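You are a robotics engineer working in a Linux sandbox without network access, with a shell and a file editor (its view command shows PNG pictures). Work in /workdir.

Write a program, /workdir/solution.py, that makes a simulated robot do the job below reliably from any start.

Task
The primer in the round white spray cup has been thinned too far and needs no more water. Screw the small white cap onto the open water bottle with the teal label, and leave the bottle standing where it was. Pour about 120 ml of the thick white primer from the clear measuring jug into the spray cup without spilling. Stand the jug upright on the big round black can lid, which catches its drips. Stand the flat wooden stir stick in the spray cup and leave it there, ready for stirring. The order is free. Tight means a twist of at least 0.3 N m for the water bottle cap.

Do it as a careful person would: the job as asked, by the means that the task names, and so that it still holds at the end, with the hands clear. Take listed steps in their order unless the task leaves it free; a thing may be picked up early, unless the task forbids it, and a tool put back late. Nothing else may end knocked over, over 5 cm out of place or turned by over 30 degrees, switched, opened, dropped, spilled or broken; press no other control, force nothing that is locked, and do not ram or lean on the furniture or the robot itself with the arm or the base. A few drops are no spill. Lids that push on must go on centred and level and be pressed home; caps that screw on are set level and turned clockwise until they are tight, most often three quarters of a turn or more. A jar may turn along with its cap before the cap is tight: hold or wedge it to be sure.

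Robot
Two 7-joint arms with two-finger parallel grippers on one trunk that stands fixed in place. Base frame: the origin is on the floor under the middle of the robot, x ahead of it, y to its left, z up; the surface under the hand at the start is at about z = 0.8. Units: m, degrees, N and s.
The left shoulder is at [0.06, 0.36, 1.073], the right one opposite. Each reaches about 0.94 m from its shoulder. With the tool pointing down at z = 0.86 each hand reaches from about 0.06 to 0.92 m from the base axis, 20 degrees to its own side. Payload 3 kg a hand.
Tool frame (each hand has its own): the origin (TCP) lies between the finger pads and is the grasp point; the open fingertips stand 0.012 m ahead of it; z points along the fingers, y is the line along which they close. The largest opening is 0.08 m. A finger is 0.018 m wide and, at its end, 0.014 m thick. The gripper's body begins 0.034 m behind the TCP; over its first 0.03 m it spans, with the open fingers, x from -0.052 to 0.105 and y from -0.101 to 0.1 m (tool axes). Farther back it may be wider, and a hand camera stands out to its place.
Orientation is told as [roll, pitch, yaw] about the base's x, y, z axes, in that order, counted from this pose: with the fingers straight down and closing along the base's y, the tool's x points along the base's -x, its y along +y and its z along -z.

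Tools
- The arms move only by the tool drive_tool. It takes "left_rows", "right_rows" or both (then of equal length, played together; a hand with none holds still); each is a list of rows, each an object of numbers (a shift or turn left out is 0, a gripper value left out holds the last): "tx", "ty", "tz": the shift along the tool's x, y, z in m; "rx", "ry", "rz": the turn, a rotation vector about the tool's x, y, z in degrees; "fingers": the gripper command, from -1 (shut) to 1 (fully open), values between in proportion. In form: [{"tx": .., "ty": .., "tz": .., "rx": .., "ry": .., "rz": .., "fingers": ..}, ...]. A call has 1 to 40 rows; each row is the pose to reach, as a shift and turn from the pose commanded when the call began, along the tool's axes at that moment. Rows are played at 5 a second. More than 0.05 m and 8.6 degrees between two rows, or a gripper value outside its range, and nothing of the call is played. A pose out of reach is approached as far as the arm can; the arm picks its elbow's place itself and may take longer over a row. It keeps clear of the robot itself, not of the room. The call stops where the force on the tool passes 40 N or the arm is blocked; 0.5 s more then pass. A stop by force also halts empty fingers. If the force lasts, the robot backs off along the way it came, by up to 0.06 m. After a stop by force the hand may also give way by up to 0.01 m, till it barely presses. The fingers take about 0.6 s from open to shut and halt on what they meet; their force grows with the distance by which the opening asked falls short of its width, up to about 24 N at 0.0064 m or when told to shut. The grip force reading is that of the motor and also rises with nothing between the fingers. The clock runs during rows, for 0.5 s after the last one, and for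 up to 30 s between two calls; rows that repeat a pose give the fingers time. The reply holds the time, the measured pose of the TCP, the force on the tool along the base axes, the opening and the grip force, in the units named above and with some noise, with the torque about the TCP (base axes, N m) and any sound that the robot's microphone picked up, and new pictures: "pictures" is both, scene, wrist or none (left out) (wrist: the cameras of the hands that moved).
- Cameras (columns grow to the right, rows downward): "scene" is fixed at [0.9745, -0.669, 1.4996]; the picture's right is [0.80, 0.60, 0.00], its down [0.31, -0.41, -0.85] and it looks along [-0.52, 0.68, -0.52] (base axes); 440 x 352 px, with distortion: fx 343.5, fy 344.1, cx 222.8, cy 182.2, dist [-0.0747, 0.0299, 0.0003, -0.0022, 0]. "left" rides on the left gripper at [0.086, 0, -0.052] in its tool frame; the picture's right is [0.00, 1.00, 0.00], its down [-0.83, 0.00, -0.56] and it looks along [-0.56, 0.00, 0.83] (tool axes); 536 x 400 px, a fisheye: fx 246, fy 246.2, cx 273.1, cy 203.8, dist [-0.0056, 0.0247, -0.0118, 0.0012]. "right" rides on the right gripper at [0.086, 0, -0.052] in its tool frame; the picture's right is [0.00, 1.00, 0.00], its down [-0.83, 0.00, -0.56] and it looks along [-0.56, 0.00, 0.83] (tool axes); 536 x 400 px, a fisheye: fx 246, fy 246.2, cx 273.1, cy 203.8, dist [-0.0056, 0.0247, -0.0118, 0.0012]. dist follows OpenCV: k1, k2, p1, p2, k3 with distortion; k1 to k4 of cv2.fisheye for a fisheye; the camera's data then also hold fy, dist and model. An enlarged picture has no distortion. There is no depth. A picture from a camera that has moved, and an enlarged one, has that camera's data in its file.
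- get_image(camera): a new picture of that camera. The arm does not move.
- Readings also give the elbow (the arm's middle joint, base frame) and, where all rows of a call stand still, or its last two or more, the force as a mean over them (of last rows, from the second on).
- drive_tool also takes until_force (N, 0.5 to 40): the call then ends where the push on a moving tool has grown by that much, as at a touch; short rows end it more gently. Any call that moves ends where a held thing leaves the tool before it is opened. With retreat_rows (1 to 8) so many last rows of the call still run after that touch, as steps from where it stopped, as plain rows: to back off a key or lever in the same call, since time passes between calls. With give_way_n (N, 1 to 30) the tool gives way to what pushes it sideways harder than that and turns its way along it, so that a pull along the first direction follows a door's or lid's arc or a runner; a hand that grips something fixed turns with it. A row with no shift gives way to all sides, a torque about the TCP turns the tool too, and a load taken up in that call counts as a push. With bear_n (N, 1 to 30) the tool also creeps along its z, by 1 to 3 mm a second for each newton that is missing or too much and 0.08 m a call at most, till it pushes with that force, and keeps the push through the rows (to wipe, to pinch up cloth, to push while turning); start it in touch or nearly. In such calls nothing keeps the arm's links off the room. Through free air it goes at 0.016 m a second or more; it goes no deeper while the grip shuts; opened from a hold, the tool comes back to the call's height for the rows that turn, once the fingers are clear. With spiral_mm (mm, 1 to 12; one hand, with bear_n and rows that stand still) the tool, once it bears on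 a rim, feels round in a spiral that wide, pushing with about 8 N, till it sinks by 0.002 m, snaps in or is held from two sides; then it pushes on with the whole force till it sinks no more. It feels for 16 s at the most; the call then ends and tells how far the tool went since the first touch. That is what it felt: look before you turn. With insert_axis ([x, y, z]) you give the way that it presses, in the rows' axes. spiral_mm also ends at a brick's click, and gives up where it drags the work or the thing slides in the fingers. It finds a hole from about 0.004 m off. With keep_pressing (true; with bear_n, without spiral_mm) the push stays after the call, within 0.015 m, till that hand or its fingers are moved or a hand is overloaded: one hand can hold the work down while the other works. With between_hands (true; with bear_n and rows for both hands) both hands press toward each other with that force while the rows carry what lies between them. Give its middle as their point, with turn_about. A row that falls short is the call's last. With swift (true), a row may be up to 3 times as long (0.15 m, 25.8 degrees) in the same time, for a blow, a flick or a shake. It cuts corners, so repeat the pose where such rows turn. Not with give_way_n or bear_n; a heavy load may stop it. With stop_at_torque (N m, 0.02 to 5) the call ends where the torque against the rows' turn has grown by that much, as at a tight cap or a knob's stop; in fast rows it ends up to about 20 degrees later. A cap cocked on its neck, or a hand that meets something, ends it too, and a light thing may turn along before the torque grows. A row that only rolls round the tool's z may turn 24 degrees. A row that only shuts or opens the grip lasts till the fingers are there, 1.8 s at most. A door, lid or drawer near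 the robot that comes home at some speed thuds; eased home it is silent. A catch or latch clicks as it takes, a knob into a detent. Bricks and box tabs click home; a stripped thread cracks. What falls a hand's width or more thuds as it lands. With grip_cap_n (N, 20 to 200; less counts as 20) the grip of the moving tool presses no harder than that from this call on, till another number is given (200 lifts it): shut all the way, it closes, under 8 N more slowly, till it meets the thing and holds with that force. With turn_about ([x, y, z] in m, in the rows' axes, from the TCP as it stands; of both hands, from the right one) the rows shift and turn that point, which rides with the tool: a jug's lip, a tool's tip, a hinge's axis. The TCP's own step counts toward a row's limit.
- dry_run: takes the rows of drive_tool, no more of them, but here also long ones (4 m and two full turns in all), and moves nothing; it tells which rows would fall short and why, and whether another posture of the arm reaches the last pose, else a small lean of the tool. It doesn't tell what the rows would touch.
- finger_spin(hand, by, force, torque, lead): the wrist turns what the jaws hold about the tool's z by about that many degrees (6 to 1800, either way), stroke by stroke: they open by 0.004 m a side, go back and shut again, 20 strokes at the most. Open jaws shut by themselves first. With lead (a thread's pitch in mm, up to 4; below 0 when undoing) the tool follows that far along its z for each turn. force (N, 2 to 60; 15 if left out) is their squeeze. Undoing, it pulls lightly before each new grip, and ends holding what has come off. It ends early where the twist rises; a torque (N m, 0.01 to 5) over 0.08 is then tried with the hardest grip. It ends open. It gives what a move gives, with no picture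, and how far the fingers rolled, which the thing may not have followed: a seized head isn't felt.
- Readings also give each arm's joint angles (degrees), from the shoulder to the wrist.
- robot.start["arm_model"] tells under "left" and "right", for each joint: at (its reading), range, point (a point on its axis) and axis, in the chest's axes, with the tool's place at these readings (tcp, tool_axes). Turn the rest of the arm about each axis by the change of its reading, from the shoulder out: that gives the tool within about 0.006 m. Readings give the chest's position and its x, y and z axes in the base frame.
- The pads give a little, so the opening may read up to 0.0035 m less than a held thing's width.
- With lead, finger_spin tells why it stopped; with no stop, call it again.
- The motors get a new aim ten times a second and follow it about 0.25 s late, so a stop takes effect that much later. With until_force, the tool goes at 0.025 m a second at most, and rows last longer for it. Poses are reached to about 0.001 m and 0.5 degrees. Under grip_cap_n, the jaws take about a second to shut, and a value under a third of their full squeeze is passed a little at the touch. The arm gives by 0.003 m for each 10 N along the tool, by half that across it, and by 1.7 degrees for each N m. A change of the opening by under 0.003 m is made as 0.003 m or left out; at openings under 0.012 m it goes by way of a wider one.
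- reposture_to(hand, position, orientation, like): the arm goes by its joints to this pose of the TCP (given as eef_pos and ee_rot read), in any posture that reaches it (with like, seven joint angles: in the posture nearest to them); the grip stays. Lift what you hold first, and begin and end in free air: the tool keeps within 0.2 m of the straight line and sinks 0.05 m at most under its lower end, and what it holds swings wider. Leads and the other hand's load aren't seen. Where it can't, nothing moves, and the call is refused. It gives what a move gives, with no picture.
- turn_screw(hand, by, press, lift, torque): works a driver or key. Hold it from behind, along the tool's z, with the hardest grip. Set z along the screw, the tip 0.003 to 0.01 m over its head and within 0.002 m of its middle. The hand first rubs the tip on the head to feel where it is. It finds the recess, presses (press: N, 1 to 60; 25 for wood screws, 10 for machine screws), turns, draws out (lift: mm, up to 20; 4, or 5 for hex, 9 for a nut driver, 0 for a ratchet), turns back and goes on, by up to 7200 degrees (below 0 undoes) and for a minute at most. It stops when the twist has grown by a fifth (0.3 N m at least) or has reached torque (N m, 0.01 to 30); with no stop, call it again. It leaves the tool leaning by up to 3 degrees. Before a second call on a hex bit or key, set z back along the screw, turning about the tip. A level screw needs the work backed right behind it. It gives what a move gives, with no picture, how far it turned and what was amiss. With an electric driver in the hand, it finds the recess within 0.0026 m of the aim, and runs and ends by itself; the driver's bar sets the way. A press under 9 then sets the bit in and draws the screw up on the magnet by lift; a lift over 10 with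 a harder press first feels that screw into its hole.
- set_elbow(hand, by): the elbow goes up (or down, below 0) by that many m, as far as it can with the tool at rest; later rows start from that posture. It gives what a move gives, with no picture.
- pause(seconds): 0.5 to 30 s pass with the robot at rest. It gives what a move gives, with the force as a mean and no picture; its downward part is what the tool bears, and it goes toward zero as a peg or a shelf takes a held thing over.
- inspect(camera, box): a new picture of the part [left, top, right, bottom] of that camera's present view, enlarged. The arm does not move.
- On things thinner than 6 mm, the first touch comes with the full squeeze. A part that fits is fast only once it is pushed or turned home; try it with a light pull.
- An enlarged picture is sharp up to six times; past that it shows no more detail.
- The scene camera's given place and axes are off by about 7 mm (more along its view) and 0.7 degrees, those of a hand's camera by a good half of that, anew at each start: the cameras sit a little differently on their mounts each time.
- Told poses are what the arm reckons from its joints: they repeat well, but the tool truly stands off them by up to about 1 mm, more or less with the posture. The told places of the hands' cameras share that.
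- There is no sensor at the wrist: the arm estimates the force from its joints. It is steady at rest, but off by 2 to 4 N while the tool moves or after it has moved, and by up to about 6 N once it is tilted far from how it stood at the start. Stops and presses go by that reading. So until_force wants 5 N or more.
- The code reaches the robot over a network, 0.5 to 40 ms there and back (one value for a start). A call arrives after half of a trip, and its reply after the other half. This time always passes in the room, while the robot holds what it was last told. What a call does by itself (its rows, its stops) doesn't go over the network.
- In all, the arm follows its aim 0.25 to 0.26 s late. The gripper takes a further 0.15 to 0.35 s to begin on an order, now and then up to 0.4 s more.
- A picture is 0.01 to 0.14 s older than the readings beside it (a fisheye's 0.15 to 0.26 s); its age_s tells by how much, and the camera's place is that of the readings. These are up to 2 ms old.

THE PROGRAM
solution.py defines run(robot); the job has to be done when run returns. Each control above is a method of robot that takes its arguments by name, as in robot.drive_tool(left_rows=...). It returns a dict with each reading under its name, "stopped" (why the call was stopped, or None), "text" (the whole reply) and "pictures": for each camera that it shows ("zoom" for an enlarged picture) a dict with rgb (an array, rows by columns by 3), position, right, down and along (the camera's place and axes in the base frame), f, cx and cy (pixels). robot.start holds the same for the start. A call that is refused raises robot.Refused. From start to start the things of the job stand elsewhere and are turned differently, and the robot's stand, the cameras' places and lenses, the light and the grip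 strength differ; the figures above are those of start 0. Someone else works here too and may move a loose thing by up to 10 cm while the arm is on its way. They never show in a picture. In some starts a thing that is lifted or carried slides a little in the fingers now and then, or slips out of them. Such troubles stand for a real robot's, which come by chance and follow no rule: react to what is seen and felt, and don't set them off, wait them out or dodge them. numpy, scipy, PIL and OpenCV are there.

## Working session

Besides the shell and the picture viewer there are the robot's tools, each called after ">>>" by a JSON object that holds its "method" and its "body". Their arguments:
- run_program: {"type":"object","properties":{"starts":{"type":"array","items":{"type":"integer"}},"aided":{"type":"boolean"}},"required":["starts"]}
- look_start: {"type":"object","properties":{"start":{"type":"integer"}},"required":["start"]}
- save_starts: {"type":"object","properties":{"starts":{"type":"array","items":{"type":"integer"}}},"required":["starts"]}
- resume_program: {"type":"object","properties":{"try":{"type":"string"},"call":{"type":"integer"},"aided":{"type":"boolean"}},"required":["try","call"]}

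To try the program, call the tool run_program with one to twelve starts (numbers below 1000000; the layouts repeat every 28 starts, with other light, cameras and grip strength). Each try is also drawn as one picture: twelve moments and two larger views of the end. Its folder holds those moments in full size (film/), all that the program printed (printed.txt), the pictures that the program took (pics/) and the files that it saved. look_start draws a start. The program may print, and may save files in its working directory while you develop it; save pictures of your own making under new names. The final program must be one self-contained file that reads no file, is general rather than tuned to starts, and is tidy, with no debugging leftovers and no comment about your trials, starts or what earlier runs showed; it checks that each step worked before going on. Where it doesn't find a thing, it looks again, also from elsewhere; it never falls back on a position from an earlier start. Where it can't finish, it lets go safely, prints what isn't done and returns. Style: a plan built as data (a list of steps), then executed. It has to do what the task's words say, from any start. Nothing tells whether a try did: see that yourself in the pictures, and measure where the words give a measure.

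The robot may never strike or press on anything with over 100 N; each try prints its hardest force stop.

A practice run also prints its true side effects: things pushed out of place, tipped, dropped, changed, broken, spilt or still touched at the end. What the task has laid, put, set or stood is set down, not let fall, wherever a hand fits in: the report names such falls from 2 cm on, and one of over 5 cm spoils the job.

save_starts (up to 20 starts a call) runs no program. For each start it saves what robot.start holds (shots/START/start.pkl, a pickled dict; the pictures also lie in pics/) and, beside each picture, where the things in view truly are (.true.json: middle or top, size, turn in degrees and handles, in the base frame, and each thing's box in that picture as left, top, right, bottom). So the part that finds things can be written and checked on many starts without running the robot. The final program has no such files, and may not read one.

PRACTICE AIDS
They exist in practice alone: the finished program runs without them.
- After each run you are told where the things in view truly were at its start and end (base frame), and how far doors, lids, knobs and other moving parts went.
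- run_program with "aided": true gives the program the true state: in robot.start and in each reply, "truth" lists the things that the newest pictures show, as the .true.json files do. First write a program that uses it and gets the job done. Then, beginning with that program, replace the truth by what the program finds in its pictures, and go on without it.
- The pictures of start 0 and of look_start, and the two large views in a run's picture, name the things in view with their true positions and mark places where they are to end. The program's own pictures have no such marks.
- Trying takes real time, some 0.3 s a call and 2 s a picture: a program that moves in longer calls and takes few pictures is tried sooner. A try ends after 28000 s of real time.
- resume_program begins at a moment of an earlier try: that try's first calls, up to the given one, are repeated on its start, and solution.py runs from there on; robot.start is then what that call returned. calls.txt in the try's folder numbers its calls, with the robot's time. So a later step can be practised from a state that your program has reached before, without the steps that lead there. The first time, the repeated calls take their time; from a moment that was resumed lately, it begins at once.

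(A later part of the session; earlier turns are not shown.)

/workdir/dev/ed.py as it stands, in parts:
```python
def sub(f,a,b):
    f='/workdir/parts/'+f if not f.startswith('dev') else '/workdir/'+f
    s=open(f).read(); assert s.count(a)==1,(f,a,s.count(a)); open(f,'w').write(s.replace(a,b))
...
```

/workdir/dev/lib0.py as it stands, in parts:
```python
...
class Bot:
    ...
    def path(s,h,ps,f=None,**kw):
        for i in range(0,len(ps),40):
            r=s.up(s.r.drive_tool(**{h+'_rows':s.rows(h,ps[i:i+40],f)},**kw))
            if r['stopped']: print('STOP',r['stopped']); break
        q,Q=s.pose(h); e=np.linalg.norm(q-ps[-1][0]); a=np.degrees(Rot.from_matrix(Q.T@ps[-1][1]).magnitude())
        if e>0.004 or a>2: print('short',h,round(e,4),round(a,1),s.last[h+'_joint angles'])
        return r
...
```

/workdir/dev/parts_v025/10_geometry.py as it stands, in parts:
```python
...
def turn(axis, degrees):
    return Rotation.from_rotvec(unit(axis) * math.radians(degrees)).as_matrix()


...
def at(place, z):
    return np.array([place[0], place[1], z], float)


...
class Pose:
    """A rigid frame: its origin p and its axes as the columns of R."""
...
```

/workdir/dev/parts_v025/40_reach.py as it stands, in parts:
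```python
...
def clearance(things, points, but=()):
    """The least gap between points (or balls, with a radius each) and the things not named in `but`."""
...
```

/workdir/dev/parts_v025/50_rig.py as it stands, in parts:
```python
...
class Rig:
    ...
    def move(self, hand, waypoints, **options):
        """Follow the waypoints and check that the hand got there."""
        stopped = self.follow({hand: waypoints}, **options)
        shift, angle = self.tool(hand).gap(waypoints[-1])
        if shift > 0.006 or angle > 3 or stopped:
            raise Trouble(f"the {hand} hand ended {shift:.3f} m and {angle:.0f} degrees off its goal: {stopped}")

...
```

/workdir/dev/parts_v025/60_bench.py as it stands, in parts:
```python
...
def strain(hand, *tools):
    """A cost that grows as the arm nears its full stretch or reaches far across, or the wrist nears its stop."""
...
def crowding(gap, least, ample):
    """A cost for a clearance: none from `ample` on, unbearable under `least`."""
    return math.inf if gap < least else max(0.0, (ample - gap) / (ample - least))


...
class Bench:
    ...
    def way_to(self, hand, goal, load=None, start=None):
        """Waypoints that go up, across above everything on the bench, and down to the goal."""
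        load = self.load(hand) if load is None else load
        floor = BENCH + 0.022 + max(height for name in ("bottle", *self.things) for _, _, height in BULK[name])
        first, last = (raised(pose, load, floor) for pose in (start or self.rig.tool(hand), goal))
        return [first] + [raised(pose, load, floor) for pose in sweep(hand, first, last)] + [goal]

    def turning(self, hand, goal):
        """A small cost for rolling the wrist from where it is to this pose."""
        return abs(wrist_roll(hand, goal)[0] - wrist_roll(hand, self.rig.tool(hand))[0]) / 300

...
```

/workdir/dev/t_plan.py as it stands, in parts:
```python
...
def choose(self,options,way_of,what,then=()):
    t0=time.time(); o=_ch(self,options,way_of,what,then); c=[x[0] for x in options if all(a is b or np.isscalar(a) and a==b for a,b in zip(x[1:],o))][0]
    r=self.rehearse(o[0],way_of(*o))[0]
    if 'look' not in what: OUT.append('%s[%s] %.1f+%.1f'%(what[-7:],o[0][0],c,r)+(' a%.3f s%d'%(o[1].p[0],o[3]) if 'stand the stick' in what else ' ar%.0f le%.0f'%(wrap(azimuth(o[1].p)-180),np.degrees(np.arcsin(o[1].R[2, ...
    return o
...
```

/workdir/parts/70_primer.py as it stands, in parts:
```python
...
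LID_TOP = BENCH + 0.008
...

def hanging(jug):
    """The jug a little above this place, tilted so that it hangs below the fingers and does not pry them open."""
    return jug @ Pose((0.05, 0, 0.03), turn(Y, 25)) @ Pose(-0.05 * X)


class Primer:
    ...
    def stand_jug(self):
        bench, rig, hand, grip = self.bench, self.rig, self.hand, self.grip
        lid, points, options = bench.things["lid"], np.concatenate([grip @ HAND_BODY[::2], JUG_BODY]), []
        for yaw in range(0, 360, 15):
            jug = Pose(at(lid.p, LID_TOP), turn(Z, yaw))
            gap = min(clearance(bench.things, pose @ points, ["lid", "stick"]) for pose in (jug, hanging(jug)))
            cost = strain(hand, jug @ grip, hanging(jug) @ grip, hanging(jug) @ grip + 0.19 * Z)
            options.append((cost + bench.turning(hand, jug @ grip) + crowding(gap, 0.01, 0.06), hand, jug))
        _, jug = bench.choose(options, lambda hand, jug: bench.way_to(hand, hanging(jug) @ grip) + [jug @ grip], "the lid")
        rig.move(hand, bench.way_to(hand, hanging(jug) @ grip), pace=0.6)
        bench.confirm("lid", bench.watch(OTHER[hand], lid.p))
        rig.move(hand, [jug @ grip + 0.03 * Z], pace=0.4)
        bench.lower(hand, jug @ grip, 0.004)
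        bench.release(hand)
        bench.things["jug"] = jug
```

```bash
cd /workdir; cat parts/75_cap.py parts/80_stick.py parts/90_run.py
```

```text
# ----------------------------------------------------------------------------- capping the bottle

SCREWER, HOLDER = "right", "left"
CAP_GRIP = 0.0135                                # from the TCP to the held cap's outer end
CAP_BODY = circle(0.005 * Z, 0.015, 8)
SEATED = BOTTLE_TOP - 0.0048                     # the height of the cap's open end when it rests on the thread
TWIST = 0.45                                     # N m, with a margin over the 0.3 that count as tight
LEAST_TURN = 150                                 # degrees; a cap that binds sooner sits cocked


def easy_pose(hand, place):
    """Fingers straight down at this place, with the wrist in the middle of its travel."""
    return Pose(place, tool_axes(azimuth(place - shoulder(hand)) - 45 * SIDES[hand]))


def meeting_pose(hand):
    """The hands face each other over the bench, with their fingers crosswise."""
    return Pose((0.46, 0, 1.17), tool_axes(-90 * SIDES[hand], 90) @ turn(Z, 135 + 45 * SIDES[hand]))


class Cap:
    """One hand holds the bottle while the other seats the cap and screws it tight."""

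    def __init__(self, bench):
        self.bench, self.rig = bench, bench.rig
        self.on_neck = self.tight = self.upside_down = False
        self.turned = 0.0

    def is_tight(self):
        return self.on_neck and self.tight

    def examine_bottle(self):
        self.bench.need("bottle")
        self.bench.park(HOLDER)
        self.examine_neck()

    def examine_neck(self):
        """Look straight down on the bottle for its exact place, and whether the cap is on it."""
        bench, bottle = self.bench, self.bench.things["bottle"]
        bench.hover(SCREWER, bottle.p, 1.125)
        view = self.rig.zoom(SCREWER, at(bottle.p, BOTTLE_TOP), 0.033)
        found, strength = fit_round(view, "fitted cap", Pose(at(bottle.p, SEATED)))
        self.on_neck = strength > 0.45 and ring_contrast(view, found, 0.009, 0.02) > 0.4
        if not self.on_neck:
            found, share = fit_neck(view, bottle, unit(at(self.rig.tool(HOLDER).R[:, 1], 0)))
            expect(share > 0.35, "the bottle is not where it was")
        bench.things["bottle"] = Pose(at(found.p, BENCH))

    def examine_cap(self):
        """Look straight down on the cap for its exact place, and whether it lies with its open end up."""
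        bench = self.bench
        bench.need("cap", "bottle")
        cap = bench.things["cap"]
        bench.hover(SCREWER, cap.p, 1.12)
        view = self.rig.zoom(SCREWER, cap.p, 0.04)
        found, strength = fit_round(view, "cap", cap)
        expect(strength > 0.5, "the cap is not where it was")
        bench.things["cap"], self.upside_down = found, ring_contrast(view, found, 0.0136, 0.0116) > 0.04

    def grasp_cap(self):
        """Take the cap from the bench, if possible as it is needed for screwing; returns the hand and its lean."""
        bench, rig = self.bench, self.rig
        self.examine_cap()
        bench.park(SCREWER)
        cap, points, options = bench.things["cap"], hand_points(0.046), []
        for yaw, lean in itertools.product(range(0, 360, 15), (0, 8, -8, 15, -15, -25)):
            grasp = Pose(cap.p + (CAP_GRIP + 0.0001 * abs(lean)) * Z, tool_axes(yaw, lean))
            gap = min(clearance(bench.things, (grasp + up * Z) @ points, ["cap"]) for up in (0, 0.05))
            for hand in SIDES:
                cost = 3 * ((hand, lean) != (SCREWER, 0)) + abs(lean) / 30 + crowding(gap, 0.004, 0.025)
                options.append((cost + strain(hand, grasp) + bench.turning(hand, grasp), hand, grasp, lean))
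        hand, grasp, lean = bench.choose(options, lambda hand, grasp, _: bench.way_to(hand, grasp), "the cap")
        rig.move(hand, bench.way_to(hand, grasp + 0.03 * Z), opening=0.046)
        bench.confirm("cap", rig.zoom(hand, cap.p, 0.04))
        bench.take(hand, "cap", grasp, (0.026, 0.033), CAP_BODY)
        return hand, lean

    def shift_cap(self, hand):
        """Set the held cap down away from tall things and from the screwing hand's shoulder."""
        bench, place = self.bench, self.bench.held[hand].stood.p
        bench.put_down(hand, lambda shift: bench.hemmed_in(place + shift)
                       + 20 * max(0.0, 0.34 - apart(place + shift, shoulder(SCREWER))))
        bench.park(hand)

    def turn_over(self, giver):
        """Pass the cap to the other hand, which takes it by its other end."""
        bench, rig, taker = self.bench, self.rig, OTHER[giver]
        hold = bench.held[giver]
        rig.move(giver, bench.way_to(giver, meeting_pose(giver)), pace=0.7)
        grasp = Pose(rig.tool(giver) @ (self.held_cap(giver) + (CAP_GRIP - CAP_HEIGHT) * Z), meeting_pose(taker).R)
        rig.move(taker, bench.way_to(taker, grasp @ Pose(-0.08 * Z)), opening=0.046)
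        rig.move(taker, [grasp], pace=0.15, until_force=8)
        expect(rig.grip(taker, 0.0) > 0.026, "the other hand did not get hold of the cap")
        bench.held[taker] = hold._replace(grasp=easy_pose(taker, hold.grasp.p))
        bench.release(giver)
        bench.park(giver)

    def take_cap(self):
        """Take the cap by its closed end with the screwing hand's fingers straight down; shift or turn it till that works."""
        if self.on_neck:
            return
        for _ in range(5):
            hand, lean = self.grasp_cap()
            if self.upside_down and not lean:
                self.turn_over(hand)
                hand = OTHER[hand]
            elif (hand, lean) == (SCREWER, 0):
                return
            self.shift_cap(hand)
        raise Trouble("there is no room to take the cap level")

    def held_cap(self, hand=SCREWER):
        """Where the cap's outer end is in the tool's frame."""
        rig = self.rig
        expect(rig.opening(hand) > 0.026, "the cap has slipped out of the fingers")
        offset, share = fit_held_cap([rig.zoom(hand, rig.tool(hand) @ (0.008 * Z), 0.025)])
        return offset if share > 0.4 else CAP_GRIP * Z

    def screwing_pose(self):
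        return easy_pose(SCREWER, at(self.bench.things["bottle"].p, SEATED + CAP_GRIP))

    def way_to_neck(self, goal):
        """A way that passes well above the holding hand."""
        return self.bench.way_to(SCREWER, goal, load=np.array([0.085 * Z]))

    def hold_bottle(self):
        bench, rig = self.bench, self.rig
        bench.park(SCREWER)
        bottle, options = bench.things["bottle"], []
        out = azimuth(bottle.p - shoulder(HOLDER))
        for way, (lean, roll, height) in itertools.product(out + np.arange(-80, 81, 10), ((76, 0, 0.905), (86, 180, 0.89))):
            grasp = Pose(at(bottle.p, height) - 0.005 * heading(way), tool_axes(way, lean) @ turn(Z, roll))
            before = grasp + -0.06 * heading(way)
            gap = min(clearance(bench.things, pose @ OPEN_HAND, ["bottle"]) for pose in (grasp, before))
            options.append((strain(HOLDER, grasp, before) + crowding(gap, 0.012, 0.05) + roll / 360, HOLDER, before, grasp))
        screwing = self.screwing_pose()
        turning = self.way_to_neck(screwing) + [screwing @ Pose(R=turn(Z, angle)) for angle in (60, 0, -60)]
        _, before, grasp = bench.choose(options, lambda hand, before, grasp: bench.way_to(hand, before) + [grasp],
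                                        "hold the bottle", then=turning)
        rig.move(HOLDER, bench.way_to(HOLDER, before), opening=0.08)
        self.examine_neck()
        shift = bench.things["bottle"].p - bottle.p
        rig.move(HOLDER, [before + shift, grasp + shift], pace=0.2, until_force=8)
        rig.grip(HOLDER, 0.056)                  # lightly for now: a firm grip presses the neck oval
        bench.held[HOLDER] = Hold("bottle", bench.things["bottle"], rig.tool(HOLDER), OPEN_HAND)
        self.examine_neck()

    def seat_cap(self):
        """Set the cap on the neck and feel round until it has sunk onto the thread."""
        bench, rig = self.bench, self.rig
        if SCREWER not in bench.held:
            return
        self.turned, self.tight = 0.0, False
        for _ in range(3):
            seat = self.screwing_pose() @ Pose(-self.held_cap()[1] * Y)
            rig.move(SCREWER, self.way_to_neck(seat + 0.02 * Z), pace=0.5)
            bench.lower(SCREWER, seat, 0.004)
            rig.call("drive_tool", **{f"{SCREWER}_rows": [{"tz": 0.0}] * 3}, bear_n=8, spiral_mm=4)
            if -0.004 < rig.tool(SCREWER).p[2] - self.held_cap()[2] - SEATED < 0.0022:
                rig.grip(SCREWER, 0.042)
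                del bench.held[SCREWER]
                return
            rig.move(SCREWER, [rig.tool(SCREWER) + 0.02 * Z], pace=0.2)
        raise Trouble("the cap does not sink onto the neck")

    def tighten(self):
        bench, rig, screwing = self.bench, self.rig, self.screwing_pose()
        expect(rig.grip(HOLDER, 0.048) > 0.05, "the bottle is not between the fingers")
        if apart(rig.tool(SCREWER).p, screwing.p) > 0.012:
            rig.move(SCREWER, self.way_to_neck(screwing + 0.03 * Z), pace=0.5, opening=0.042)
        rig.move(SCREWER, [screwing], pace=0.15, until_force=8)
        reply = rig.call("finger_spin", hand=SCREWER, by=540, force=24, torque=TWIST, lead=3)
        self.turned += reply["fingers rolled"]
        expect("torque asked" in (reply["stopped"] or ""), f"the cap did not come tight: {reply['stopped']}")
        if self.turned < LEAST_TURN:
            rig.call("finger_spin", hand=SCREWER, by=-self.turned - 45, force=40, lead=-3)
            self.turned = 0.0
            raise Trouble("the cap bound too soon and was turned back")
        self.tight = True
        rig.move(SCREWER, [rig.tool(SCREWER) + 0.09 * Z], pace=0.4)
        bench.park(SCREWER)
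        bench.release(HOLDER)


# ----------------------------------------------------------------------------- standing the stick

STICK_LEAN = 3.0                                 # degrees; at twice that its tip slides across the cup's floor
PINCH = 0.011 * Z                                # where the fingertips hold the stick's edges
STICK_HAND = hand_points(0.044)


def stick_in_cup(cup, way, side, grip):
    """The tool's poses with the stick on the cup's floor: in the middle, and pushed against the rim.

    The fingers point along the azimuth `way`; `side` is 1 for the far rim and -1 for the near one.
    The stick is held a little past upright, so that it is the rim that tips it to its lean.
    """
    pinch = grip @ PINCH
    middle = Pose(at(cup.p, CUP_FLOOR + pinch[0]), turn(Z, way) @ turn(Y, -90 - side)) @ Pose(-pinch) @ grip
    out = RIM_REST + (CUP_FLOOR + pinch[0] - CUP_TOP) * math.tan(math.radians(STICK_LEAN))
    return middle, middle + side * out * heading(way)


class Stick:
    """Takes the stick by its edges, turns it upright and stands it on the cup's floor, paddle down."""

    def __init__(self, bench):
        self.bench, self.rig = bench, bench.rig
        self.hand = self.grip = self.way = self.side = None
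        self.empty_cup, self.standing = None, False

    def is_standing(self):
        return self.standing

    def watch_cup(self, cup):
        self.bench.park(*SIDES)
        return self.bench.watch(nearest_hand(cup.p), cup.p + 0.17 * Z)

    def examine_stick(self):
        """See whether the stick stands in the cup; if not, find exactly where it lies."""
        bench = self.bench
        if "stood stick" in bench.things:
            cup = bench.things["stood stick"]
            self.standing = spot_stood_stick(self.empty_cup, self.watch_cup(cup), cup) > 0.3
            if self.standing:
                return
        bench.need("stick")
        stick = bench.things["stick"]
        middle = stick @ (STICK_LENGTH / 2 * X)
        hand = nearest_hand(middle)
        bench.park(OTHER[hand])
        bench.hover(hand, middle, 1.14, -28)
        found, share = fit_stick([self.rig.zoom(hand, middle, 0.17)], stick)
        expect(share > 0.6, "the stick is not where it was")
        bench.things["stick"] = found
        bench.things.pop("stood stick", None)

    def way_over_cup(self, hand, start, grip, middle):
        load = np.concatenate([OPEN_HAND, grip.inverse() @ STICK_OUTLINE])
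        return self.bench.way_to(hand, middle + 0.14 * Z, load, start)

    def grips(self, *places):
        """The ways to pinch the lying stick at these distances from its tip, each with its cost and hand."""
        things = self.bench.things
        for hand, along, yaw in itertools.product(SIDES, places, (180, 0)):
            grip = Pose((along, 0, FINGERTIP), tool_axes(yaw))
            gap = clearance(things, things["stick"] @ grip @ STICK_HAND, ["stick"])
            yield strain(hand, things["stick"] @ grip) + crowding(gap, 0.004, 0.025), hand, grip

    def plan(self):
        bench = self.bench
        bench.examine_cup()
        bench.need("stick")
        stick, cup, options = bench.things["stick"], bench.things["cup"], []
        self.empty_cup = self.watch_cup(cup)
        for cost, hand, grip in self.grips(0.205, 0.242, 0.285):
            for way, side in itertools.product(azimuth(cup.p - shoulder(hand)) + np.arange(-90, 91, 15), (1, -1)):
                middle, tool = stick_in_cup(cup, way, side, grip)
                total = cost + 5 * (grip.p[0] - 0.205) + strain(hand, middle, tool, middle + 0.22 * Z) + 0.2 * (side < 0)
                if total < math.inf:
                    gap = min(clearance(bench.things, pose @ STICK_HAND) for pose in (middle, tool, tool @ Pose(-0.06 * Z)))
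                    options.append((total + crowding(gap, 0.012, 0.03), hand, grip, way, side))

        def way_of(hand, grip, way, side):
            middle, tool = stick_in_cup(cup, way, side, grip)
            return bench.way_to(hand, stick @ grip) + self.way_over_cup(hand, stick @ grip, grip, middle) + [middle, tool]

        try:
            self.hand, self.grip, self.way, self.side = bench.choose(options, way_of, "stand the stick")
        except Trouble:
            self.shift_stick()
            raise

    def shift_stick(self):
        """Take the stick by any part that is free, and lay it where its grip end has more room."""
        bench, stick = self.bench, self.bench.things["stick"]
        options = [(cost - 8 * grip.p[0], hand, grip) for cost, hand, grip in self.grips(*np.linspace(0.02, 0.2, 10))]
        self.hand, self.grip = bench.choose(options, lambda hand, grip: bench.way_to(hand, stick @ grip), "the stick")
        self.take_stick()
        bench.put_down(self.hand, lambda shift: 2 * bench.hemmed_in(stick @ (0.22 * X) + shift))

    def take_stick(self):
        bench, rig, hand = self.bench, self.rig, self.hand
        grasp = bench.things["stick"] @ self.grip
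        rig.move(hand, bench.way_to(hand, grasp + 0.03 * Z), opening=0.044)
        bench.confirm("stick", rig.look(hand))
        bench.take(hand, "stick", grasp, (0.018, 0.031), STICK_OUTLINE)

    def stand_stick(self):
        bench, rig, hand = self.bench, self.rig, self.hand
        cup = bench.things["cup"]
        middle, _ = stick_in_cup(cup, self.way, self.side, self.grip)
        rig.move(hand, self.way_over_cup(hand, rig.tool(hand), self.grip, middle), pace=0.8)
        bench.confirm("cup", bench.watch(OTHER[hand], cup.p + 0.06 * Z))
        seen, share = fit_held_stick(rig.look(hand), self.grip.inverse())
        middle, tool = stick_in_cup(cup, self.way, self.side, seen.inverse() if share > 0.5 else self.grip)
        rig.move(hand, [middle + 0.135 * Z, middle + 0.014 * Z], pace=0.3, until_force=8)
        rig.move(hand, [tool + 0.01 * Z], pace=0.1)
        expect(bench.carries(hand), "the stick has slipped out of the fingers")
        bench.lower(hand, tool, 0.012)
        bench.release(hand)
        bench.things["stood stick"] = cup


# ----------------------------------------------------------------------------- the plan

Step = namedtuple("Step", "title look is_done actions")
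ATTEMPTS = 5


def make_plan(bench):
    primer, cap, stick = Primer(bench), Cap(bench), Stick(bench)
    return [
        Step("pour about 120 ml of primer into the spray cup", primer.examine_jug, primer.is_poured,
             [primer.plan_pour, primer.take_jug, primer.tip_jug, primer.stand_jug]),
        Step("stand the jug on the can lid", primer.examine_jug, primer.is_on_lid,
             [primer.plan_carry, primer.take_jug, primer.stand_jug]),
        Step("screw the cap onto the water bottle", cap.examine_bottle, cap.is_tight,
             [cap.take_cap, cap.hold_bottle, cap.seat_cap, cap.tighten]),
        Step("stand the stir stick in the spray cup", stick.examine_stick, stick.is_standing,
             [stick.plan, stick.take_stick, stick.stand_stick]),
    ]


def carry_out(step, bench):
    """Look and act in turn until the step is seen to be done; after trouble, clear the hands and survey afresh."""
    for attempts_left in range(ATTEMPTS, -1, -1):
        try:
            step.look()
            if step.is_done():
                return True
            for action in step.actions if attempts_left else ():
                action()
        except Trouble as trouble:
            print(f"{step.title}: {trouble}")
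            bench.clear_hands()
            bench.survey()
    return False


def run(robot):
    bench = Bench(robot)
    plan, done = make_plan(bench), []
    try:
        for step in plan:
            if carry_out(step, bench):
                done.append(step)
        bench.clear_hands()
    except Trouble as trouble:
        print(f"giving up: {trouble}")
    for step in plan:
        print(f"{'done' if step in done else 'NOT DONE'}: {step.title}")
```

```bash
cd /workdir; cat > /tmp/e1.py <<'EOF'
import sys; sys.path.insert(0,'dev')
from ed import *
f='parts/70_primer.py'
sub(f,'''def hanging(jug):
    """The jug a little above this place, tilted so that it hangs below the fingers and does not pry them open."""
    return jug @ Pose((0.05, 0, 0.03), turn(Y, 25)) @ Pose(-0.05 * X)
''','''def hanging(jug, tilt):
    """The jug a little above this place; the more it is tilted, the less its weight pries at the fingers."""
    return jug @ Pose((0.05, 0, 0.03), turn(Y, tilt)) @ Pose(-0.05 * X)
''')
sub(f,'''        for yaw in range(0, 360, 15):
            jug = Pose(at(lid.p, LID_TOP), turn(Z, yaw))
            gap = min(clearance(bench.things, pose @ points, ["lid", "stick"]) for pose in (jug, hanging(jug)))
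            cost = strain(hand, jug @ grip, hanging(jug) @ grip, hanging(jug) @ grip + 0.19 * Z)
            options.append((cost + bench.turning(hand, jug @ grip) + crowding(gap, 0.01, 0.06), hand, jug))
        _, jug = bench.choose(options, lambda hand, jug: bench.way_to(hand, hanging(jug) @ grip) + [jug @ grip], "the lid")
        rig.move(hand, bench.way_to(hand, hanging(jug) @ grip), pace=0.6)
''','''        for yaw, tilt in itertools.product(range(0, 360, 15), (25, 12, 0)):
            jug = Pose(at(lid.p, LID_TOP), turn(Z, yaw))
            gap = min(clearance(bench.things, pose @ points, ["lid", "stick"]) for pose in (jug, hanging(jug, tilt)))
            above = hanging(jug, tilt) @ grip
            cost = strain(hand, jug @ grip, above, above + 0.19 * Z) + bench.turning(hand, above) + (25 - tilt) / 25
            options.append((cost + crowding(gap, 0.01, 0.06), hand, above, jug))
        _, above, jug = bench.choose(options, lambda hand, above, jug: bench.way_to(hand, above) + [jug @ grip], "the lid")
        rig.move(hand, bench.way_to(hand, above), pace=0.6)
''')
EOF
python /tmp/e1.py; cat dev/t_spot.py | head -20; dev/build.sh dev/hooks.py
sed -i "s/ else ' l%d'%o\[2\] if 'the cap' in what/ else ' t%.0f'%np.degrees(np.arccos(np.clip((o[1]@GRIP[0].inverse()).R[2,2],-1,1))) if what=='the lid' else ' l%d'%o[2] if 'the cap' in what/; s/^    r=self.rehearse(o\[0\],way_of(\*o))\[0\]/&\n    if what=='pour': GRIP[:]=[o[1]]/; s/^OUT=\[\];/GRIP=[]; OUT=[];/" dev/t_plan.py
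(POUR=1 python dev/t_plan.py $(seq 0 13) > /tmp/p1.txt 2>&1 & POUR=1 python dev/t_plan.py $(seq 14 27) > /tmp/p2.txt 2>&1; wait); cat /tmp/p1.txt /tmp/p2.txt
```

```text
exec(open('/workdir/dev/load.py').read())
NM={'cup':'spray cup','jug':'measuring jug','cap':'water bottle cap','lid':'primer can lid','bottle':'water bottle','can':'primer can','stick':'stir stick'}
def tpose(T,n):
    if NM[n] not in T: return None
    t=T[NM[n]]; c=at(t['centre'],0.8)
    if n=='jug': return Pose(c-0.0145*heading(t['yaw']),turn(Z,t['yaw']+180))
    if n=='stick': return Pose(c+0.1525*heading(t['yaw']),turn(Z,t['yaw']+180))
    return Pose(c)
def err(a,b): return '%+.1f,%+.1f'%tuple(1000*(a.p-b.p)[:2])
if __name__=='__main__':
  for i in range(12):
    V,T=dataset(f'runs/008_start{i}'); vs=[v for k,v in V.items() if k.startswith('survey')]
    t0=time.time(); o=[]
    st,s=spot_stick(vs); t=tpose(T,'stick'); o.append('stick %s %.1f s%.2f'%(err(st,t),wrap(yaw_of(st)-yaw_of(t)),s))
    st,s=fit_stick([V['stick_z']],st); o.append('-> %s %.1f q%.2f'%(err(st,t),wrap(yaw_of(st)-yaw_of(t)),s))
    c,s=spot(vs,'cap',taken=[(st@(x*X),0.024) for x in np.arange(0,0.31,0.01)]); t=tpose(T,'cap'); o.append('| cap %s s%.2f'%(err(c,t),s))
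    c,s=fit_round(vs,'cap',c); o.append('-> %s q%.2f'%(err(c,t),s))
    c,s=spot(vs,'cup'); t=tpose(T,'cup'); c,s=fit_round([V['cup_z']],'cup',c); o.append('| cup %s q%.2f'%(err(c,t),s))
    c,s=spot(vs,'jug'); t=tpose(T,'jug'); f,h,q=fit_primer(V['jug_z'],c); y,m=fit_spout(V['jug_z'],f); o.append('| jug %s h%.1f q%.2f yaw %.0f m%.2f'%(err(Pose(f),t),h*1000,q,wrap(y-yaw_of(t)),m))
    print(i,*o,'%.0fs'%(time.time()-t0))
0 pour[l] 1.6+0.0 ar26 le-22 | the lid[l] 0.1+0.0 t158 | repo 1s
1 pour[r] 1.1+0.0 ar-26 le0 | FAIL stand_jug no hand finds a way to the lid 2s
2 pour[r] 1.6+0.0 ar-26 le-22 | the lid[r] 0.7+0.0 t158 | repo 1s
3 pour[l] 0.5+0.0 ar26 le0 | the lid[l] 0.0+0.0 t176 | repo 1s
4 pour[r] 1.0+0.0 ar26 le0 | the lid[r] 1.3+0.0 t176 | repo 2s
5 pour[l] 0.5+0.0 ar-26 le0 | the lid[l] 0.1+0.0 t176 | repo 2s
6 pour[l] 0.9+0.0 ar-26 le-12 | the lid[l] 0.0+0.0 t167 | repo 1s
7 pour[r] 0.9+0.0 ar26 le-12 | the lid[r] 0.7+0.0 t167 1s
8 pour[l] 0.7+0.0 ar26 le0 | the lid[l] 0.1+0.0 t176 | repo 1s
9 pour[l] 0.7+0.0 ar26 le0 | the lid[l] 0.4+0.0 t176 | repo 1s
10 pour[l] 0.5+0.0 ar-26 le0 | the lid[l] 0.1+0.1 t176 | repo 1s
11 pour[r] 0.7+0.0 ar26 le0 | the lid[r] 0.4+0.0 t176 1s
12 pour[l] 0.5+0.0 ar-26 le0 | the lid[l] 0.0+0.0 t176 | repo 1s
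13 pour[l] 1.0+0.0 ar26 le-22 | the lid[l] 0.3+0.0 t158 | repo 1s
14 pour[r] 2.6+0.0 ar51 le-22 | the lid[r] 0.9+0.0 t158 1s
15 pour[l] 1.5+0.0 ar-26 le-22 | the lid[l] 0.2+0.0 t158 | repo 2s
16 pour[r] 1.1+0.0 ar-26 le-22 | the lid[r] 0.1+0.0 t158 | repo 1s
17 pour[l] 0.5+0.0 ar26 le0 | the lid[l] 0.1+0.0 t176 | repo 2s
18 pour[r] 0.7+0.0 ar26 le0 | the lid[r] 0.8+0.0 t176 | repo 1s
19 pour[l] 0.5+0.0 ar26 le0 | the lid[l] 0.1+0.0 t176 | repo 1s
20 pour[l] 0.5+0.0 ar26 le0 | the lid[l] 0.1+0.0 t176 | repo 2s
21 pour[l] 1.8+0.0 ar-51 le-22 | the lid[l] 0.0+0.0 t158 | repo 1s
22 pour[l] 0.6+0.0 ar-26 le0 | the lid[l] 0.1+0.0 t176 | repo 1s
23 pour[l] 0.7+0.0 ar-26 le-12 | the lid[l] 0.1+0.0 t167 | repo 1s
24 pour[l] 0.9+0.0 ar-26 le-22 | the lid[l] 0.4+0.0 t158 | repo 1s
25 pour[r] 1.0+0.0 ar-26 le-12 | the lid[r] 0.4+0.0 t167 | repo 1s
26 pour[r] 2.1+0.0 ar26 le-22 | the lid[r] 1.6+0.0 t158 | repo 1s
27 pour[l] 1.3+0.0 ar26 le-22 | the lid[l] 0.0+0.0 t158 | repo 1sTraceback (most recent call last):
  File "/tmp/e1.py", line 4, in <module>
    sub(f,'''def hanging(jug):
    ~~~^^^^^^^^^^^^^^^^^^^^^^^
        """The jug a little above this place, tilted so that it hangs below the fingers and does not pry them open."""
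        ^^^^^^^^^^^^^^^^^^^^^^^^^^^^^^^^^^^^^^^^^^^^^^^^^^^^^^^^^^^^^^^^^^^^^^^^^^^^^^^^^^^^^^^^^^^^^^^^^^^^^^^^^^^^^^
    ...<3 lines>...
        return jug @ Pose((0.05, 0, 0.03), turn(Y, tilt)) @ Pose(-0.05 * X)
        ^^^^^^^^^^^^^^^^^^^^^^^^^^^^^^^^^^^^^^^^^^^^^^^^^^^^^^^^^^^^^^^^^^^
    ''')
    ^^^^
  File "/workdir/dev/ed.py", line 3, in sub
    s=open(f).read(); assert s.count(a)==1,(f,a,s.count(a)); open(f,'w').write(s.replace(a,b))
      ~~~~^^^
FileNotFoundError: [Errno 2] No such file or directory: '/workdir/parts/parts/70_primer.py'
```

```bash
cd /workdir; sed -i "s#f='parts/70_primer.py'#f='70_primer.py'#" /tmp/e1.py; python /tmp/e1.py; dev/build.sh dev/hooks.py
(POUR=1 python dev/t_plan.py $(seq 0 13) > /tmp/p1.txt 2>&1 & POUR=1 python dev/t_plan.py $(seq 14 27) > /tmp/p2.txt 2>&1; wait); cat /tmp/p1.txt /tmp/p2.txt
```

```text
0 pour[l] 1.6+0.0 ar26 le-22 | the lid[l] 0.2+0.0 t25 | repo 1s
1 pour[r] 1.1+0.0 ar-26 le0 | the lid[r] 2.2+0.0 t0 2s
2 pour[r] 1.6+0.0 ar-26 le-22 | the lid[r] 0.7+0.0 t25 | repo 1s
3 pour[l] 0.5+0.0 ar26 le0 | the lid[l] 0.0+0.0 t25 | repo 1s
4 pour[r] 1.0+0.0 ar26 le0 | the lid[r] 1.3+0.0 t25 | repo 2s
5 pour[l] 0.5+0.0 ar-26 le0 | the lid[l] 0.1+0.0 t25 | repo 2s
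6 pour[l] 0.9+0.0 ar-26 le-12 | the lid[l] 0.0+0.0 t25 | repo 1s
7 pour[r] 0.9+0.0 ar26 le-12 | the lid[r] 0.7+0.0 t25 1s
8 pour[l] 0.7+0.0 ar26 le0 | the lid[l] 0.1+0.0 t25 | repo 1s
9 pour[l] 0.7+0.0 ar26 le0 | the lid[l] 0.4+0.0 t25 | repo 2s
10 pour[l] 0.5+0.0 ar-26 le0 | the lid[l] 0.1+0.1 t25 | repo 1s
11 pour[r] 0.7+0.0 ar26 le0 | the lid[r] 0.4+0.0 t25 1s
12 pour[l] 0.5+0.0 ar-26 le0 | the lid[l] 0.0+0.0 t25 | repo 1s
13 pour[l] 1.0+0.0 ar26 le-22 | the lid[l] 0.4+0.0 t25 | repo 1s
14 pour[r] 2.6+0.0 ar51 le-22 | the lid[r] 0.8+0.0 t25 1s
15 pour[l] 1.5+0.0 ar-26 le-22 | the lid[l] 0.2+0.0 t25 | repo 2s
16 pour[r] 1.1+0.0 ar-26 le-22 | the lid[r] 0.1+0.0 t25 | repo 1s
17 pour[l] 0.5+0.0 ar26 le0 | the lid[l] 0.1+0.0 t25 | repo 1s
18 pour[r] 0.7+0.0 ar26 le0 | the lid[r] 0.8+0.0 t25 | repo 1s
19 pour[l] 0.5+0.0 ar26 le0 | the lid[l] 0.1+0.0 t25 | repo 2s
20 pour[l] 0.5+0.0 ar26 le0 | the lid[l] 0.1+0.0 t25 | repo 2s
21 pour[l] 1.8+0.0 ar-51 le-22 | the lid[l] 0.0+0.0 t25 | repo 1s
22 pour[l] 0.6+0.0 ar-26 le0 | the lid[l] 0.1+0.0 t25 | repo 1s
23 pour[l] 0.7+0.0 ar-26 le-12 | the lid[l] 0.1+0.0 t25 | repo 1s
24 pour[l] 0.9+0.0 ar-26 le-22 | the lid[l] 0.4+0.0 t25 | repo 1s
25 pour[r] 1.0+0.0 ar-26 le-12 | the lid[r] 0.4+0.0 t25 | repo 1s
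26 pour[r] 2.1+0.0 ar26 le-22 | the lid[r] 1.6+0.0 t25 | repo 1s
27 pour[l] 1.3+0.0 ar26 le-22 | the lid[l] 0.0+0.0 t25 | repo 1s
```

>>> {"method": "run_program", "body": {"starts": [138,139,140,141,142,144,153,154,155,156,161,164], "aided": false}}

```text
start 138: the program ran to its end; ended at 578 s after 222 calls; force stops 0; side effects: none; picture: runs/027_start138/film.png
truly, at the start (base frame, m): water bottle middle [0.426, -0.043, 0.899], turned 24.0 degrees; measuring jug middle [0.46, 0.115, 0.872], turned -90.0 degrees; spray cup middle [0.84, -0.143, 0.86], turned 94.0 degrees; primer can lid middle [0.43, 0.33, 0.804], turned -90.0 degrees; stir stick middle [0.31, -0.184, 0.802], turned -67.0 degrees; paint can key middle [0.834, 0.271, 0.803], turned -51.0 degrees
truly, at the end (base frame, m): water bottle middle [0.425, -0.044, 0.899], turned 27.0 degrees; measuring jug middle [0.445, 0.327, 0.881], turned -14.0 degrees; spray cup middle [0.841, -0.143, 0.86], turned 94.0 degrees; primer can lid middle [0.431, 0.33, 0.804], turned -90.0 degrees; stir stick middle [0.871, -0.153, 0.957], turned 163.0 degrees
truly, parts that move: gun battery latch turns from 0 (shut) to 45 (open) degrees: -0 at the start, -0 to -0 on the way, -0 at the end; primer can bail turns from 127 (shut) to 0 (open) degrees: 127 at the start, 127 to 127 on the way, 127 at the end
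the jug holds 332 ml
the jug holds 321 ml
the jug holds 221 ml
the jug holds 224 ml
stand the stir stick in the spray cup: the stick is not where it was
stand the stir stick in the spray cup: the stick no longer shows where it was
done: pour about 120 ml of primer into the spray cup
done: stand the jug on the can lid
done: screw the cap onto the water bottle
done: stand the stir stick in the spray cup
calls 222 clock 577.8 real 2248

start 139: the program ran to its end; ended at 340 s after 132 calls; force stops 0; side effects: none; picture: runs/027_start139/film.png
truly, at the start (base frame, m): water bottle middle [0.622, -0.174, 0.899], turned -127.0 degrees; measuring jug middle [0.579, 0.048, 0.872], turned 64.0 degrees; spray cup middle [0.829, 0.018, 0.86], turned -117.0 degrees; primer can lid middle [0.58, 0.28, 0.804], turned -90.0 degrees; stir stick middle [0.47, -0.05, 0.802], turned -90.0 degrees; water bottle cap middle [0.57, -0.25, 0.805], turned -90.0 degrees
truly, at the end (base frame, m): water bottle middle [0.622, -0.173, 0.899], turned -139.0 degrees; measuring jug middle [0.593, 0.29, 0.881], turned 32.0 degrees; spray cup middle [0.83, 0.018, 0.86], turned -117.0 degrees; primer can lid middle [0.58, 0.282, 0.804], turned -90.0 degrees; stir stick middle [0.861, 0.021, 0.957], turned -174.0 degrees
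truly, parts that move: primer can bail turns from 127 (shut) to 0 (open) degrees: 127 at the start, 127 to 127 on the way, 127 at the end
the jug holds 289 ml
the jug holds 175 ml
the jug holds 175 ml
done: pour about 120 ml of primer into the spray cup
done: stand the jug on the can lid
done: screw the cap onto the water bottle
done: stand the stir stick in the spray cup
calls 132 clock 340.4 real 1686

start 140: the program ran to its end; ended at 374 s after 154 calls; force stops 0; side effects: none; picture: runs/027_start140/film.png
truly, at the start (base frame, m): water bottle middle [0.386, -0.261, 0.899], turned -81.0 degrees; measuring jug middle [0.475, 0.018, 0.872], turned 87.0 degrees; spray cup middle [0.852, 0.028, 0.86], turned 4.0 degrees; primer can lid middle [0.48, 0.28, 0.804], turned -90.0 degrees; stir stick middle [0.338, 0.05, 0.802], turned -97.0 degrees; water bottle cap middle [0.47, -0.25, 0.805], turned -90.0 degrees
truly, at the end (base frame, m): water bottle middle [0.386, -0.261, 0.899], turned -80.0 degrees; measuring jug middle [0.469, 0.295, 0.881], turned 137.0 degrees; spray cup middle [0.856, 0.029, 0.86], turned 4.0 degrees; primer can lid middle [0.48, 0.28, 0.804], turned -90.0 degrees; stir stick middle [0.886, 0.032, 0.957], turned -172.0 degrees; water bottle cap middle [0.386, -0.261, 0.997], turned 68.0 degrees
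truly, parts that move: primer can bail turns from 127 (shut) to 0 (open) degrees: 127 at the start, 127 to 127 on the way, 127 at the end
the jug holds 351 ml
the jug holds 222 ml
the jug holds 222 ml
done: pour about 120 ml of primer into the spray cup
done: stand the jug on the can lid
done: screw the cap onto the water bottle
done: stand the stir stick in the spray cup
calls 154 clock 374.3 real 1616

start 141: the program ran to its end; ended at 394 s after 159 calls; force stops 0; side effects: none; picture: runs/027_start141/film.png
truly, at the start (base frame, m): water bottle middle [0.454, -0.36, 0.899], turned -35.0 degrees; measuring jug middle [0.494, -0.013, 0.872], turned -89.0 degrees; spray cup middle [0.673, -0.162, 0.86], turned 170.0 degrees; primer can lid middle [0.48, 0.28, 0.804], turned -90.0 degrees; stir stick middle [0.344, -0.098, 0.802], turned 108.0 degrees; water bottle cap middle [0.47, -0.25, 0.805], turned -90.0 degrees
truly, at the end (base frame, m): water bottle middle [0.453, -0.36, 0.899], turned -46.0 degrees; measuring jug middle [0.491, 0.294, 0.881], turned 37.0 degrees; spray cup middle [0.674, -0.165, 0.86], turned 170.0 degrees; primer can lid middle [0.48, 0.28, 0.804], turned -90.0 degrees; stir stick middle [0.684, -0.195, 0.957], turned 107.0 degrees; water bottle cap middle [0.453, -0.36, 0.997], turned -76.0 degrees; gun battery latch middle [0.646, 0.77, 1.032], turned to -0.0 degrees (shut 0.0, open 45.0)
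truly, parts that move: gun battery latch turns from 0 (shut) to 45 (open) degrees: -0 at the start, -0 to -0 on the way, -0 at the end; primer can bail turns from 127 (shut) to 0 (open) degrees: 127 at the start, 127 to 127 on the way, 127 at the end
the jug holds 346 ml
the jug holds 207 ml
the jug holds 209 ml
stand the stir stick in the spray cup: the stick no longer shows where it was
done: pour about 120 ml of primer into the spray cup
done: stand the jug on the can lid
done: screw the cap onto the water bottle
done: stand the stir stick in the spray cup
calls 159 clock 393.9 real 1646

start 142: the program ran to its end; ended at 413 s after 161 calls; force stops 0; side effects: none; picture: runs/027_start142/film.png
truly, at the start (base frame, m): water bottle middle [0.395, -0.177, 0.899], turned 12.0 degrees; measuring jug middle [0.39, 0.029, 0.872], turned -86.0 degrees; spray cup middle [0.858, -0.129, 0.86], turned -121.0 degrees; primer can lid middle [0.38, 0.28, 0.804], turned -90.0 degrees; stir stick middle [0.27, -0.05, 0.802], turned -90.0 degrees; water bottle cap middle [0.37, -0.25, 0.805], turned -90.0 degrees
truly, at the end (base frame, m): water bottle middle [0.395, -0.175, 0.899], turned 16.0 degrees; measuring jug middle [0.363, 0.277, 0.881], turned 178.0 degrees; spray cup middle [0.858, -0.13, 0.86], turned -121.0 degrees; primer can lid middle [0.38, 0.28, 0.804], turned -90.0 degrees; stir stick middle [0.885, -0.114, 0.957], turned -150.0 degrees; gun battery middle [0.606, 0.764, 1.031], turned -6.0 degrees; water bottle cap middle [0.395, -0.175, 0.997], turned 110.0 degrees
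the jug holds 373 ml
the jug holds 249 ml
the jug holds 247 ml
done: pour about 120 ml of primer into the spray cup
done: stand the jug on the can lid
done: screw the cap onto the water bottle
done: stand the stir stick in the spray cup
calls 161 clock 412.8 real 1676

start 144: the program ran to its end; ended at 358 s after 138 calls; force stops 0; side effects: none; picture: runs/027_start144/film.png
truly, at the start (base frame, m): water bottle middle [0.348, -0.12, 0.899], turned 93.0 degrees; measuring jug middle [0.41, 0.065, 0.872], turned -90.0 degrees; spray cup middle [0.694, -0.124, 0.86], turned -146.0 degrees; primer can lid middle [0.38, 0.28, 0.804], turned -90.0 degrees; stir stick middle [0.282, -0.196, 0.802], turned 87.0 degrees; water bottle cap middle [0.37, -0.25, 0.805], turned -90.0 degrees
truly, at the end (base frame, m): water bottle middle [0.349, -0.119, 0.899], turned 86.0 degrees; measuring jug middle [0.375, 0.297, 0.881], turned 104.0 degrees; spray cup middle [0.694, -0.123, 0.86], turned -146.0 degrees; primer can lid middle [0.38, 0.28, 0.804], turned -90.0 degrees; stir stick middle [0.69, -0.092, 0.957], turned -82.0 degrees; gun battery middle [0.606, 0.764, 1.031], turned -6.0 degrees
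truly, parts that move: gun battery latch turns from 0 (shut) to 45 (open) degrees: -0 at the start, -0 to -0 on the way, -0 at the end
the jug holds 307 ml
the jug holds 199 ml
the jug holds 199 ml
done: pour about 120 ml of primer into the spray cup
done: stand the jug on the can lid
done: screw the cap onto the water bottle
done: stand the stir stick in the spray cup
calls 137 clock 358.0 real 1531

start 153: the program ran to its end; ended at 492 s after 193 calls; force stops 0; side effects: none; picture: runs/027_start153/film.png
truly, at the start (base frame, m): water bottle middle [0.385, -0.052, 0.899], turned 130.0 degrees; measuring jug middle [0.386, 0.103, 0.872], turned -89.0 degrees; spray cup middle [0.815, 0.058, 0.86], turned 122.0 degrees; primer can lid middle [0.38, 0.33, 0.804], turned -90.0 degrees; stir stick middle [0.245, -0.087, 0.802], turned -76.0 degrees; water bottle cap middle [0.37, -0.2, 0.805], turned -90.0 degrees; paint can key middle [0.784, 0.271, 0.803], turned -51.0 degrees
truly, at the end (base frame, m): water bottle middle [0.385, -0.051, 0.899], turned 135.0 degrees; measuring jug middle [0.367, 0.341, 0.881], turned 173.0 degrees; spray cup middle [0.816, 0.058, 0.86], turned 122.0 degrees; primer can lid middle [0.38, 0.33, 0.804], turned -90.0 degrees; stir stick middle [0.846, 0.064, 0.957], turned -172.0 degrees
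truly, parts that move: primer can bail turns from 127 (shut) to 0 (open) degrees: 127 at the start, 127 to 127 on the way, 127 at the end
the jug holds 331 ml
the jug holds 213 ml
the jug holds 213 ml
stand the stir stick in the spray cup: the stick no longer shows where it was
stand the stir stick in the spray cup: the right hand ended 0.180 m and 30 degrees off its goal: stopped in row 23 (right hand): the held thing left the tool; the commanded pose is now the measured one
done: pour about 120 ml of primer into the spray cup
done: stand the jug on the can lid
done: screw the cap onto the water bottle
done: stand the stir stick in the spray cup
calls 192 clock 492.1 real 1836

start 154: the program ran to its end; ended at 687 s after 268 calls; force stops 0; side effects: spilled 5 ml or g; something was spilt; picture: runs/027_start154/film.png
truly, at the start (base frame, m): water bottle middle [0.484, -0.353, 0.899], turned 176.0 degrees; measuring jug middle [0.483, 0.04, 0.872], turned 81.0 degrees; spray cup middle [0.871, -0.028, 0.86], turned -115.0 degrees; primer can lid middle [0.48, 0.28, 0.804], turned -90.0 degrees; stir stick middle [0.361, -0.105, 0.802], turned 99.0 degrees; water bottle cap middle [0.47, -0.25, 0.805], turned -90.0 degrees
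truly, at the end (base frame, m): water bottle middle [0.485, -0.353, 0.899], turned -174.0 degrees; measuring jug middle [0.488, 0.274, 0.881], turned -18.0 degrees; spray cup middle [0.873, -0.029, 0.86], turned -116.0 degrees; primer can lid middle [0.481, 0.28, 0.804], turned -90.0 degrees; stir stick middle [0.903, -0.032, 0.957], turned 172.0 degrees; water bottle cap middle [0.485, -0.353, 0.997], turned 103.0 degrees
truly, parts that move: primer can bail turns from 127 (shut) to 0 (open) degrees: 127 at the start, 127 to 127 on the way, 127 at the end; gun battery latch turns from 0 (shut) to 45 (open) degrees: -0 at the start, -0 to -0 on the way, -0 at the end
the jug holds 304 ml
the jug holds 288 ml
the jug holds 240 ml
the jug holds 199 ml
the jug holds 187 ml
the jug holds 185 ml
done: pour about 120 ml of primer into the spray cup
done: stand the jug on the can lid
done: screw the cap onto the water bottle
done: stand the stir stick in the spray cup
calls 268 clock 686.5 real 2769

start 155: the program ran to its end; ended at 415 s after 172 calls; force stops 0; side effects: none; picture: runs/027_start155/film.png
truly, at the start (base frame, m): water bottle middle [0.367, -0.234, 0.899], turned 145.0 degrees; measuring jug middle [0.47, -0.003, 0.872], turned -106.0 degrees; spray cup middle [0.752, -0.111, 0.86], turned 142.0 degrees; primer can lid middle [0.48, 0.33, 0.804], turned -90.0 degrees; stir stick middle [0.37, 0.0, 0.802], turned -90.0 degrees; water bottle cap middle [0.47, -0.2, 0.805], turned -90.0 degrees
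truly, at the end (base frame, m): water bottle middle [0.365, -0.232, 0.899], turned 140.0 degrees; measuring jug middle [0.479, 0.317, 0.881], turned -82.0 degrees; spray cup middle [0.751, -0.111, 0.86], turned 141.0 degrees; primer can lid middle [0.48, 0.33, 0.804], turned -90.0 degrees; stir stick middle [0.783, -0.113, 0.957], turned 176.0 degrees; water bottle cap middle [0.365, -0.232, 0.997], turned 82.0 degrees
truly, parts that move: primer can bail turns from 127 (shut) to 0 (open) degrees: 127 at the start, 127 to 127 on the way, 127 at the end
the jug holds 344 ml
pour about 120 ml of primer into the spray cup: the jug is not where it was
the jug holds 214 ml
the jug holds 214 ml
done: pour about 120 ml of primer into the spray cup
done: stand the jug on the can lid
done: screw the cap onto the water bottle
done: stand the stir stick in the spray cup
calls 172 clock 414.7 real 1520

start 156: the program ran to its end; ended at 483 s after 197 calls; force stops 0; side effects: none; picture: runs/027_start156/film.png
truly, at the start (base frame, m): water bottle middle [0.397, -0.43, 0.899], turned 91.0 degrees; measuring jug middle [0.51, -0.035, 0.872], turned -90.0 degrees; spray cup middle [0.875, -0.22, 0.86], turned -2.0 degrees; primer can lid middle [0.48, 0.18, 0.804], turned -90.0 degrees; stir stick middle [0.353, -0.01, 0.802], turned -89.0 degrees; water bottle cap middle [0.47, -0.35, 0.805], turned -90.0 degrees
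truly, at the end (base frame, m): water bottle middle [0.397, -0.429, 0.899], turned 98.0 degrees; measuring jug middle [0.483, 0.166, 0.881], turned -60.0 degrees; spray cup middle [0.875, -0.22, 0.86], turned -2.0 degrees; primer can lid middle [0.48, 0.18, 0.804], turned -90.0 degrees; stir stick middle [0.856, -0.245, 0.957], turned 54.0 degrees; water bottle cap middle [0.397, -0.429, 0.997], turned -46.0 degrees; gun battery middle [0.706, 0.664, 1.031], turned -6.0 degrees
truly, parts that move: gun battery latch turns from 0 (shut) to 45 (open) degrees: -0 at the start, -0 to -0 on the way, -0 at the end; primer can bail turns from 127 (shut) to 0 (open) degrees: 127 at the start, 127 to 127 on the way, 127 at the end
the jug holds 306 ml
pour about 120 ml of primer into the spray cup: the right hand ended 0.070 m and 0 degrees off its goal: stopped in row 6 (right hand): the held thing left the tool; the commanded pose is now the measured one
the jug holds 305 ml
pour about 120 ml of primer into the spray cup: the jug slid in the fingers and was set down again
the jug holds 315 ml
the jug holds 185 ml
the jug holds 184 ml
done: pour about 120 ml of primer into the spray cup
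done: stand the jug on the can lid
done: screw the cap onto the water bottle
done: stand the stir stick in the spray cup
calls 197 clock 483.4 real 1869

start 161: the program ran to its end; ended at 712 s after 308 calls; force stops 0; side effects: none; picture: runs/027_start161/film.png
truly, at the start (base frame, m): water bottle middle [0.619, -0.373, 0.899], turned 57.0 degrees; measuring jug middle [0.574, 0.032, 0.872], turned -92.0 degrees; spray cup middle [0.859, 0.008, 0.86], turned -149.0 degrees; primer can lid middle [0.58, 0.28, 0.804], turned -90.0 degrees; stir stick middle [0.447, -0.19, 0.802], turned 86.0 degrees
truly, at the end (base frame, m): water bottle middle [0.621, -0.372, 0.899], turned 53.0 degrees; measuring jug middle [0.585, 0.267, 0.881], turned -76.0 degrees; spray cup middle [0.863, 0.011, 0.86], turned -146.0 degrees; primer can lid middle [0.582, 0.278, 0.804], turned -90.0 degrees; stir stick middle [0.893, 0.01, 0.957], turned 178.0 degrees; water bottle cap middle [0.621, -0.372, 0.997], turned 72.0 degrees
truly, parts that move: gun battery latch turns from 0 (shut) to 45 (open) degrees: -0 at the start, -0 to -0 on the way, -0 at the end
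the jug holds 389 ml
the jug holds 386 ml
pour about 120 ml of primer into the spray cup: the jug is not where it was
the jug holds 379 ml
the jug holds 437 ml
pour about 120 ml of primer into the spray cup: the jug slid in the fingers and was set down again
the jug holds 351 ml
the jug holds 347 ml
stand the jug on the can lid: the jug is not where it was
the jug holds 359 ml
NOT DONE: pour about 120 ml of primer into the spray cup
done: stand the jug on the can lid
done: screw the cap onto the water bottle
done: stand the stir stick in the spray cup
calls 308 clock 711.8 real 2532

start 164: the program ran to its end; ended at 378 s after 154 calls; force stops 0; side effects: none; picture: runs/027_start164/film.png
truly, at the start (base frame, m): water bottle middle [0.338, -0.202, 0.899], turned 15.0 degrees; measuring jug middle [0.425, 0.104, 0.872], turned -66.0 degrees; spray cup middle [0.82, 0.089, 0.86], turned -149.0 degrees; primer can lid middle [0.43, 0.33, 0.804], turned -90.0 degrees; stir stick middle [0.264, -0.05, 0.802], turned -90.0 degrees
truly, at the end (base frame, m): water bottle middle [0.339, -0.201, 0.899], turned 21.0 degrees; measuring jug middle [0.444, 0.322, 0.881], turned -30.0 degrees; spray cup middle [0.823, 0.091, 0.86], turned -148.0 degrees; primer can lid middle [0.43, 0.33, 0.804], turned -90.0 degrees; stir stick middle [0.854, 0.096, 0.957], turned 178.0 degrees; water bottle cap middle [0.339, -0.201, 0.997], turned 143.0 degrees
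truly, parts that move: primer can bail turns from 127 (shut) to 0 (open) degrees: 127 at the start, 127 to 127 on the way, 127 at the end
the jug holds 307 ml
the jug holds 186 ml
the jug holds 191 ml
done: pour about 120 ml of primer into the spray cup
done: stand the jug on the can lid
done: screw the cap onto the water bottle
done: stand the stir stick in the spray cup
calls 154 clock 377.6 real 1572
```

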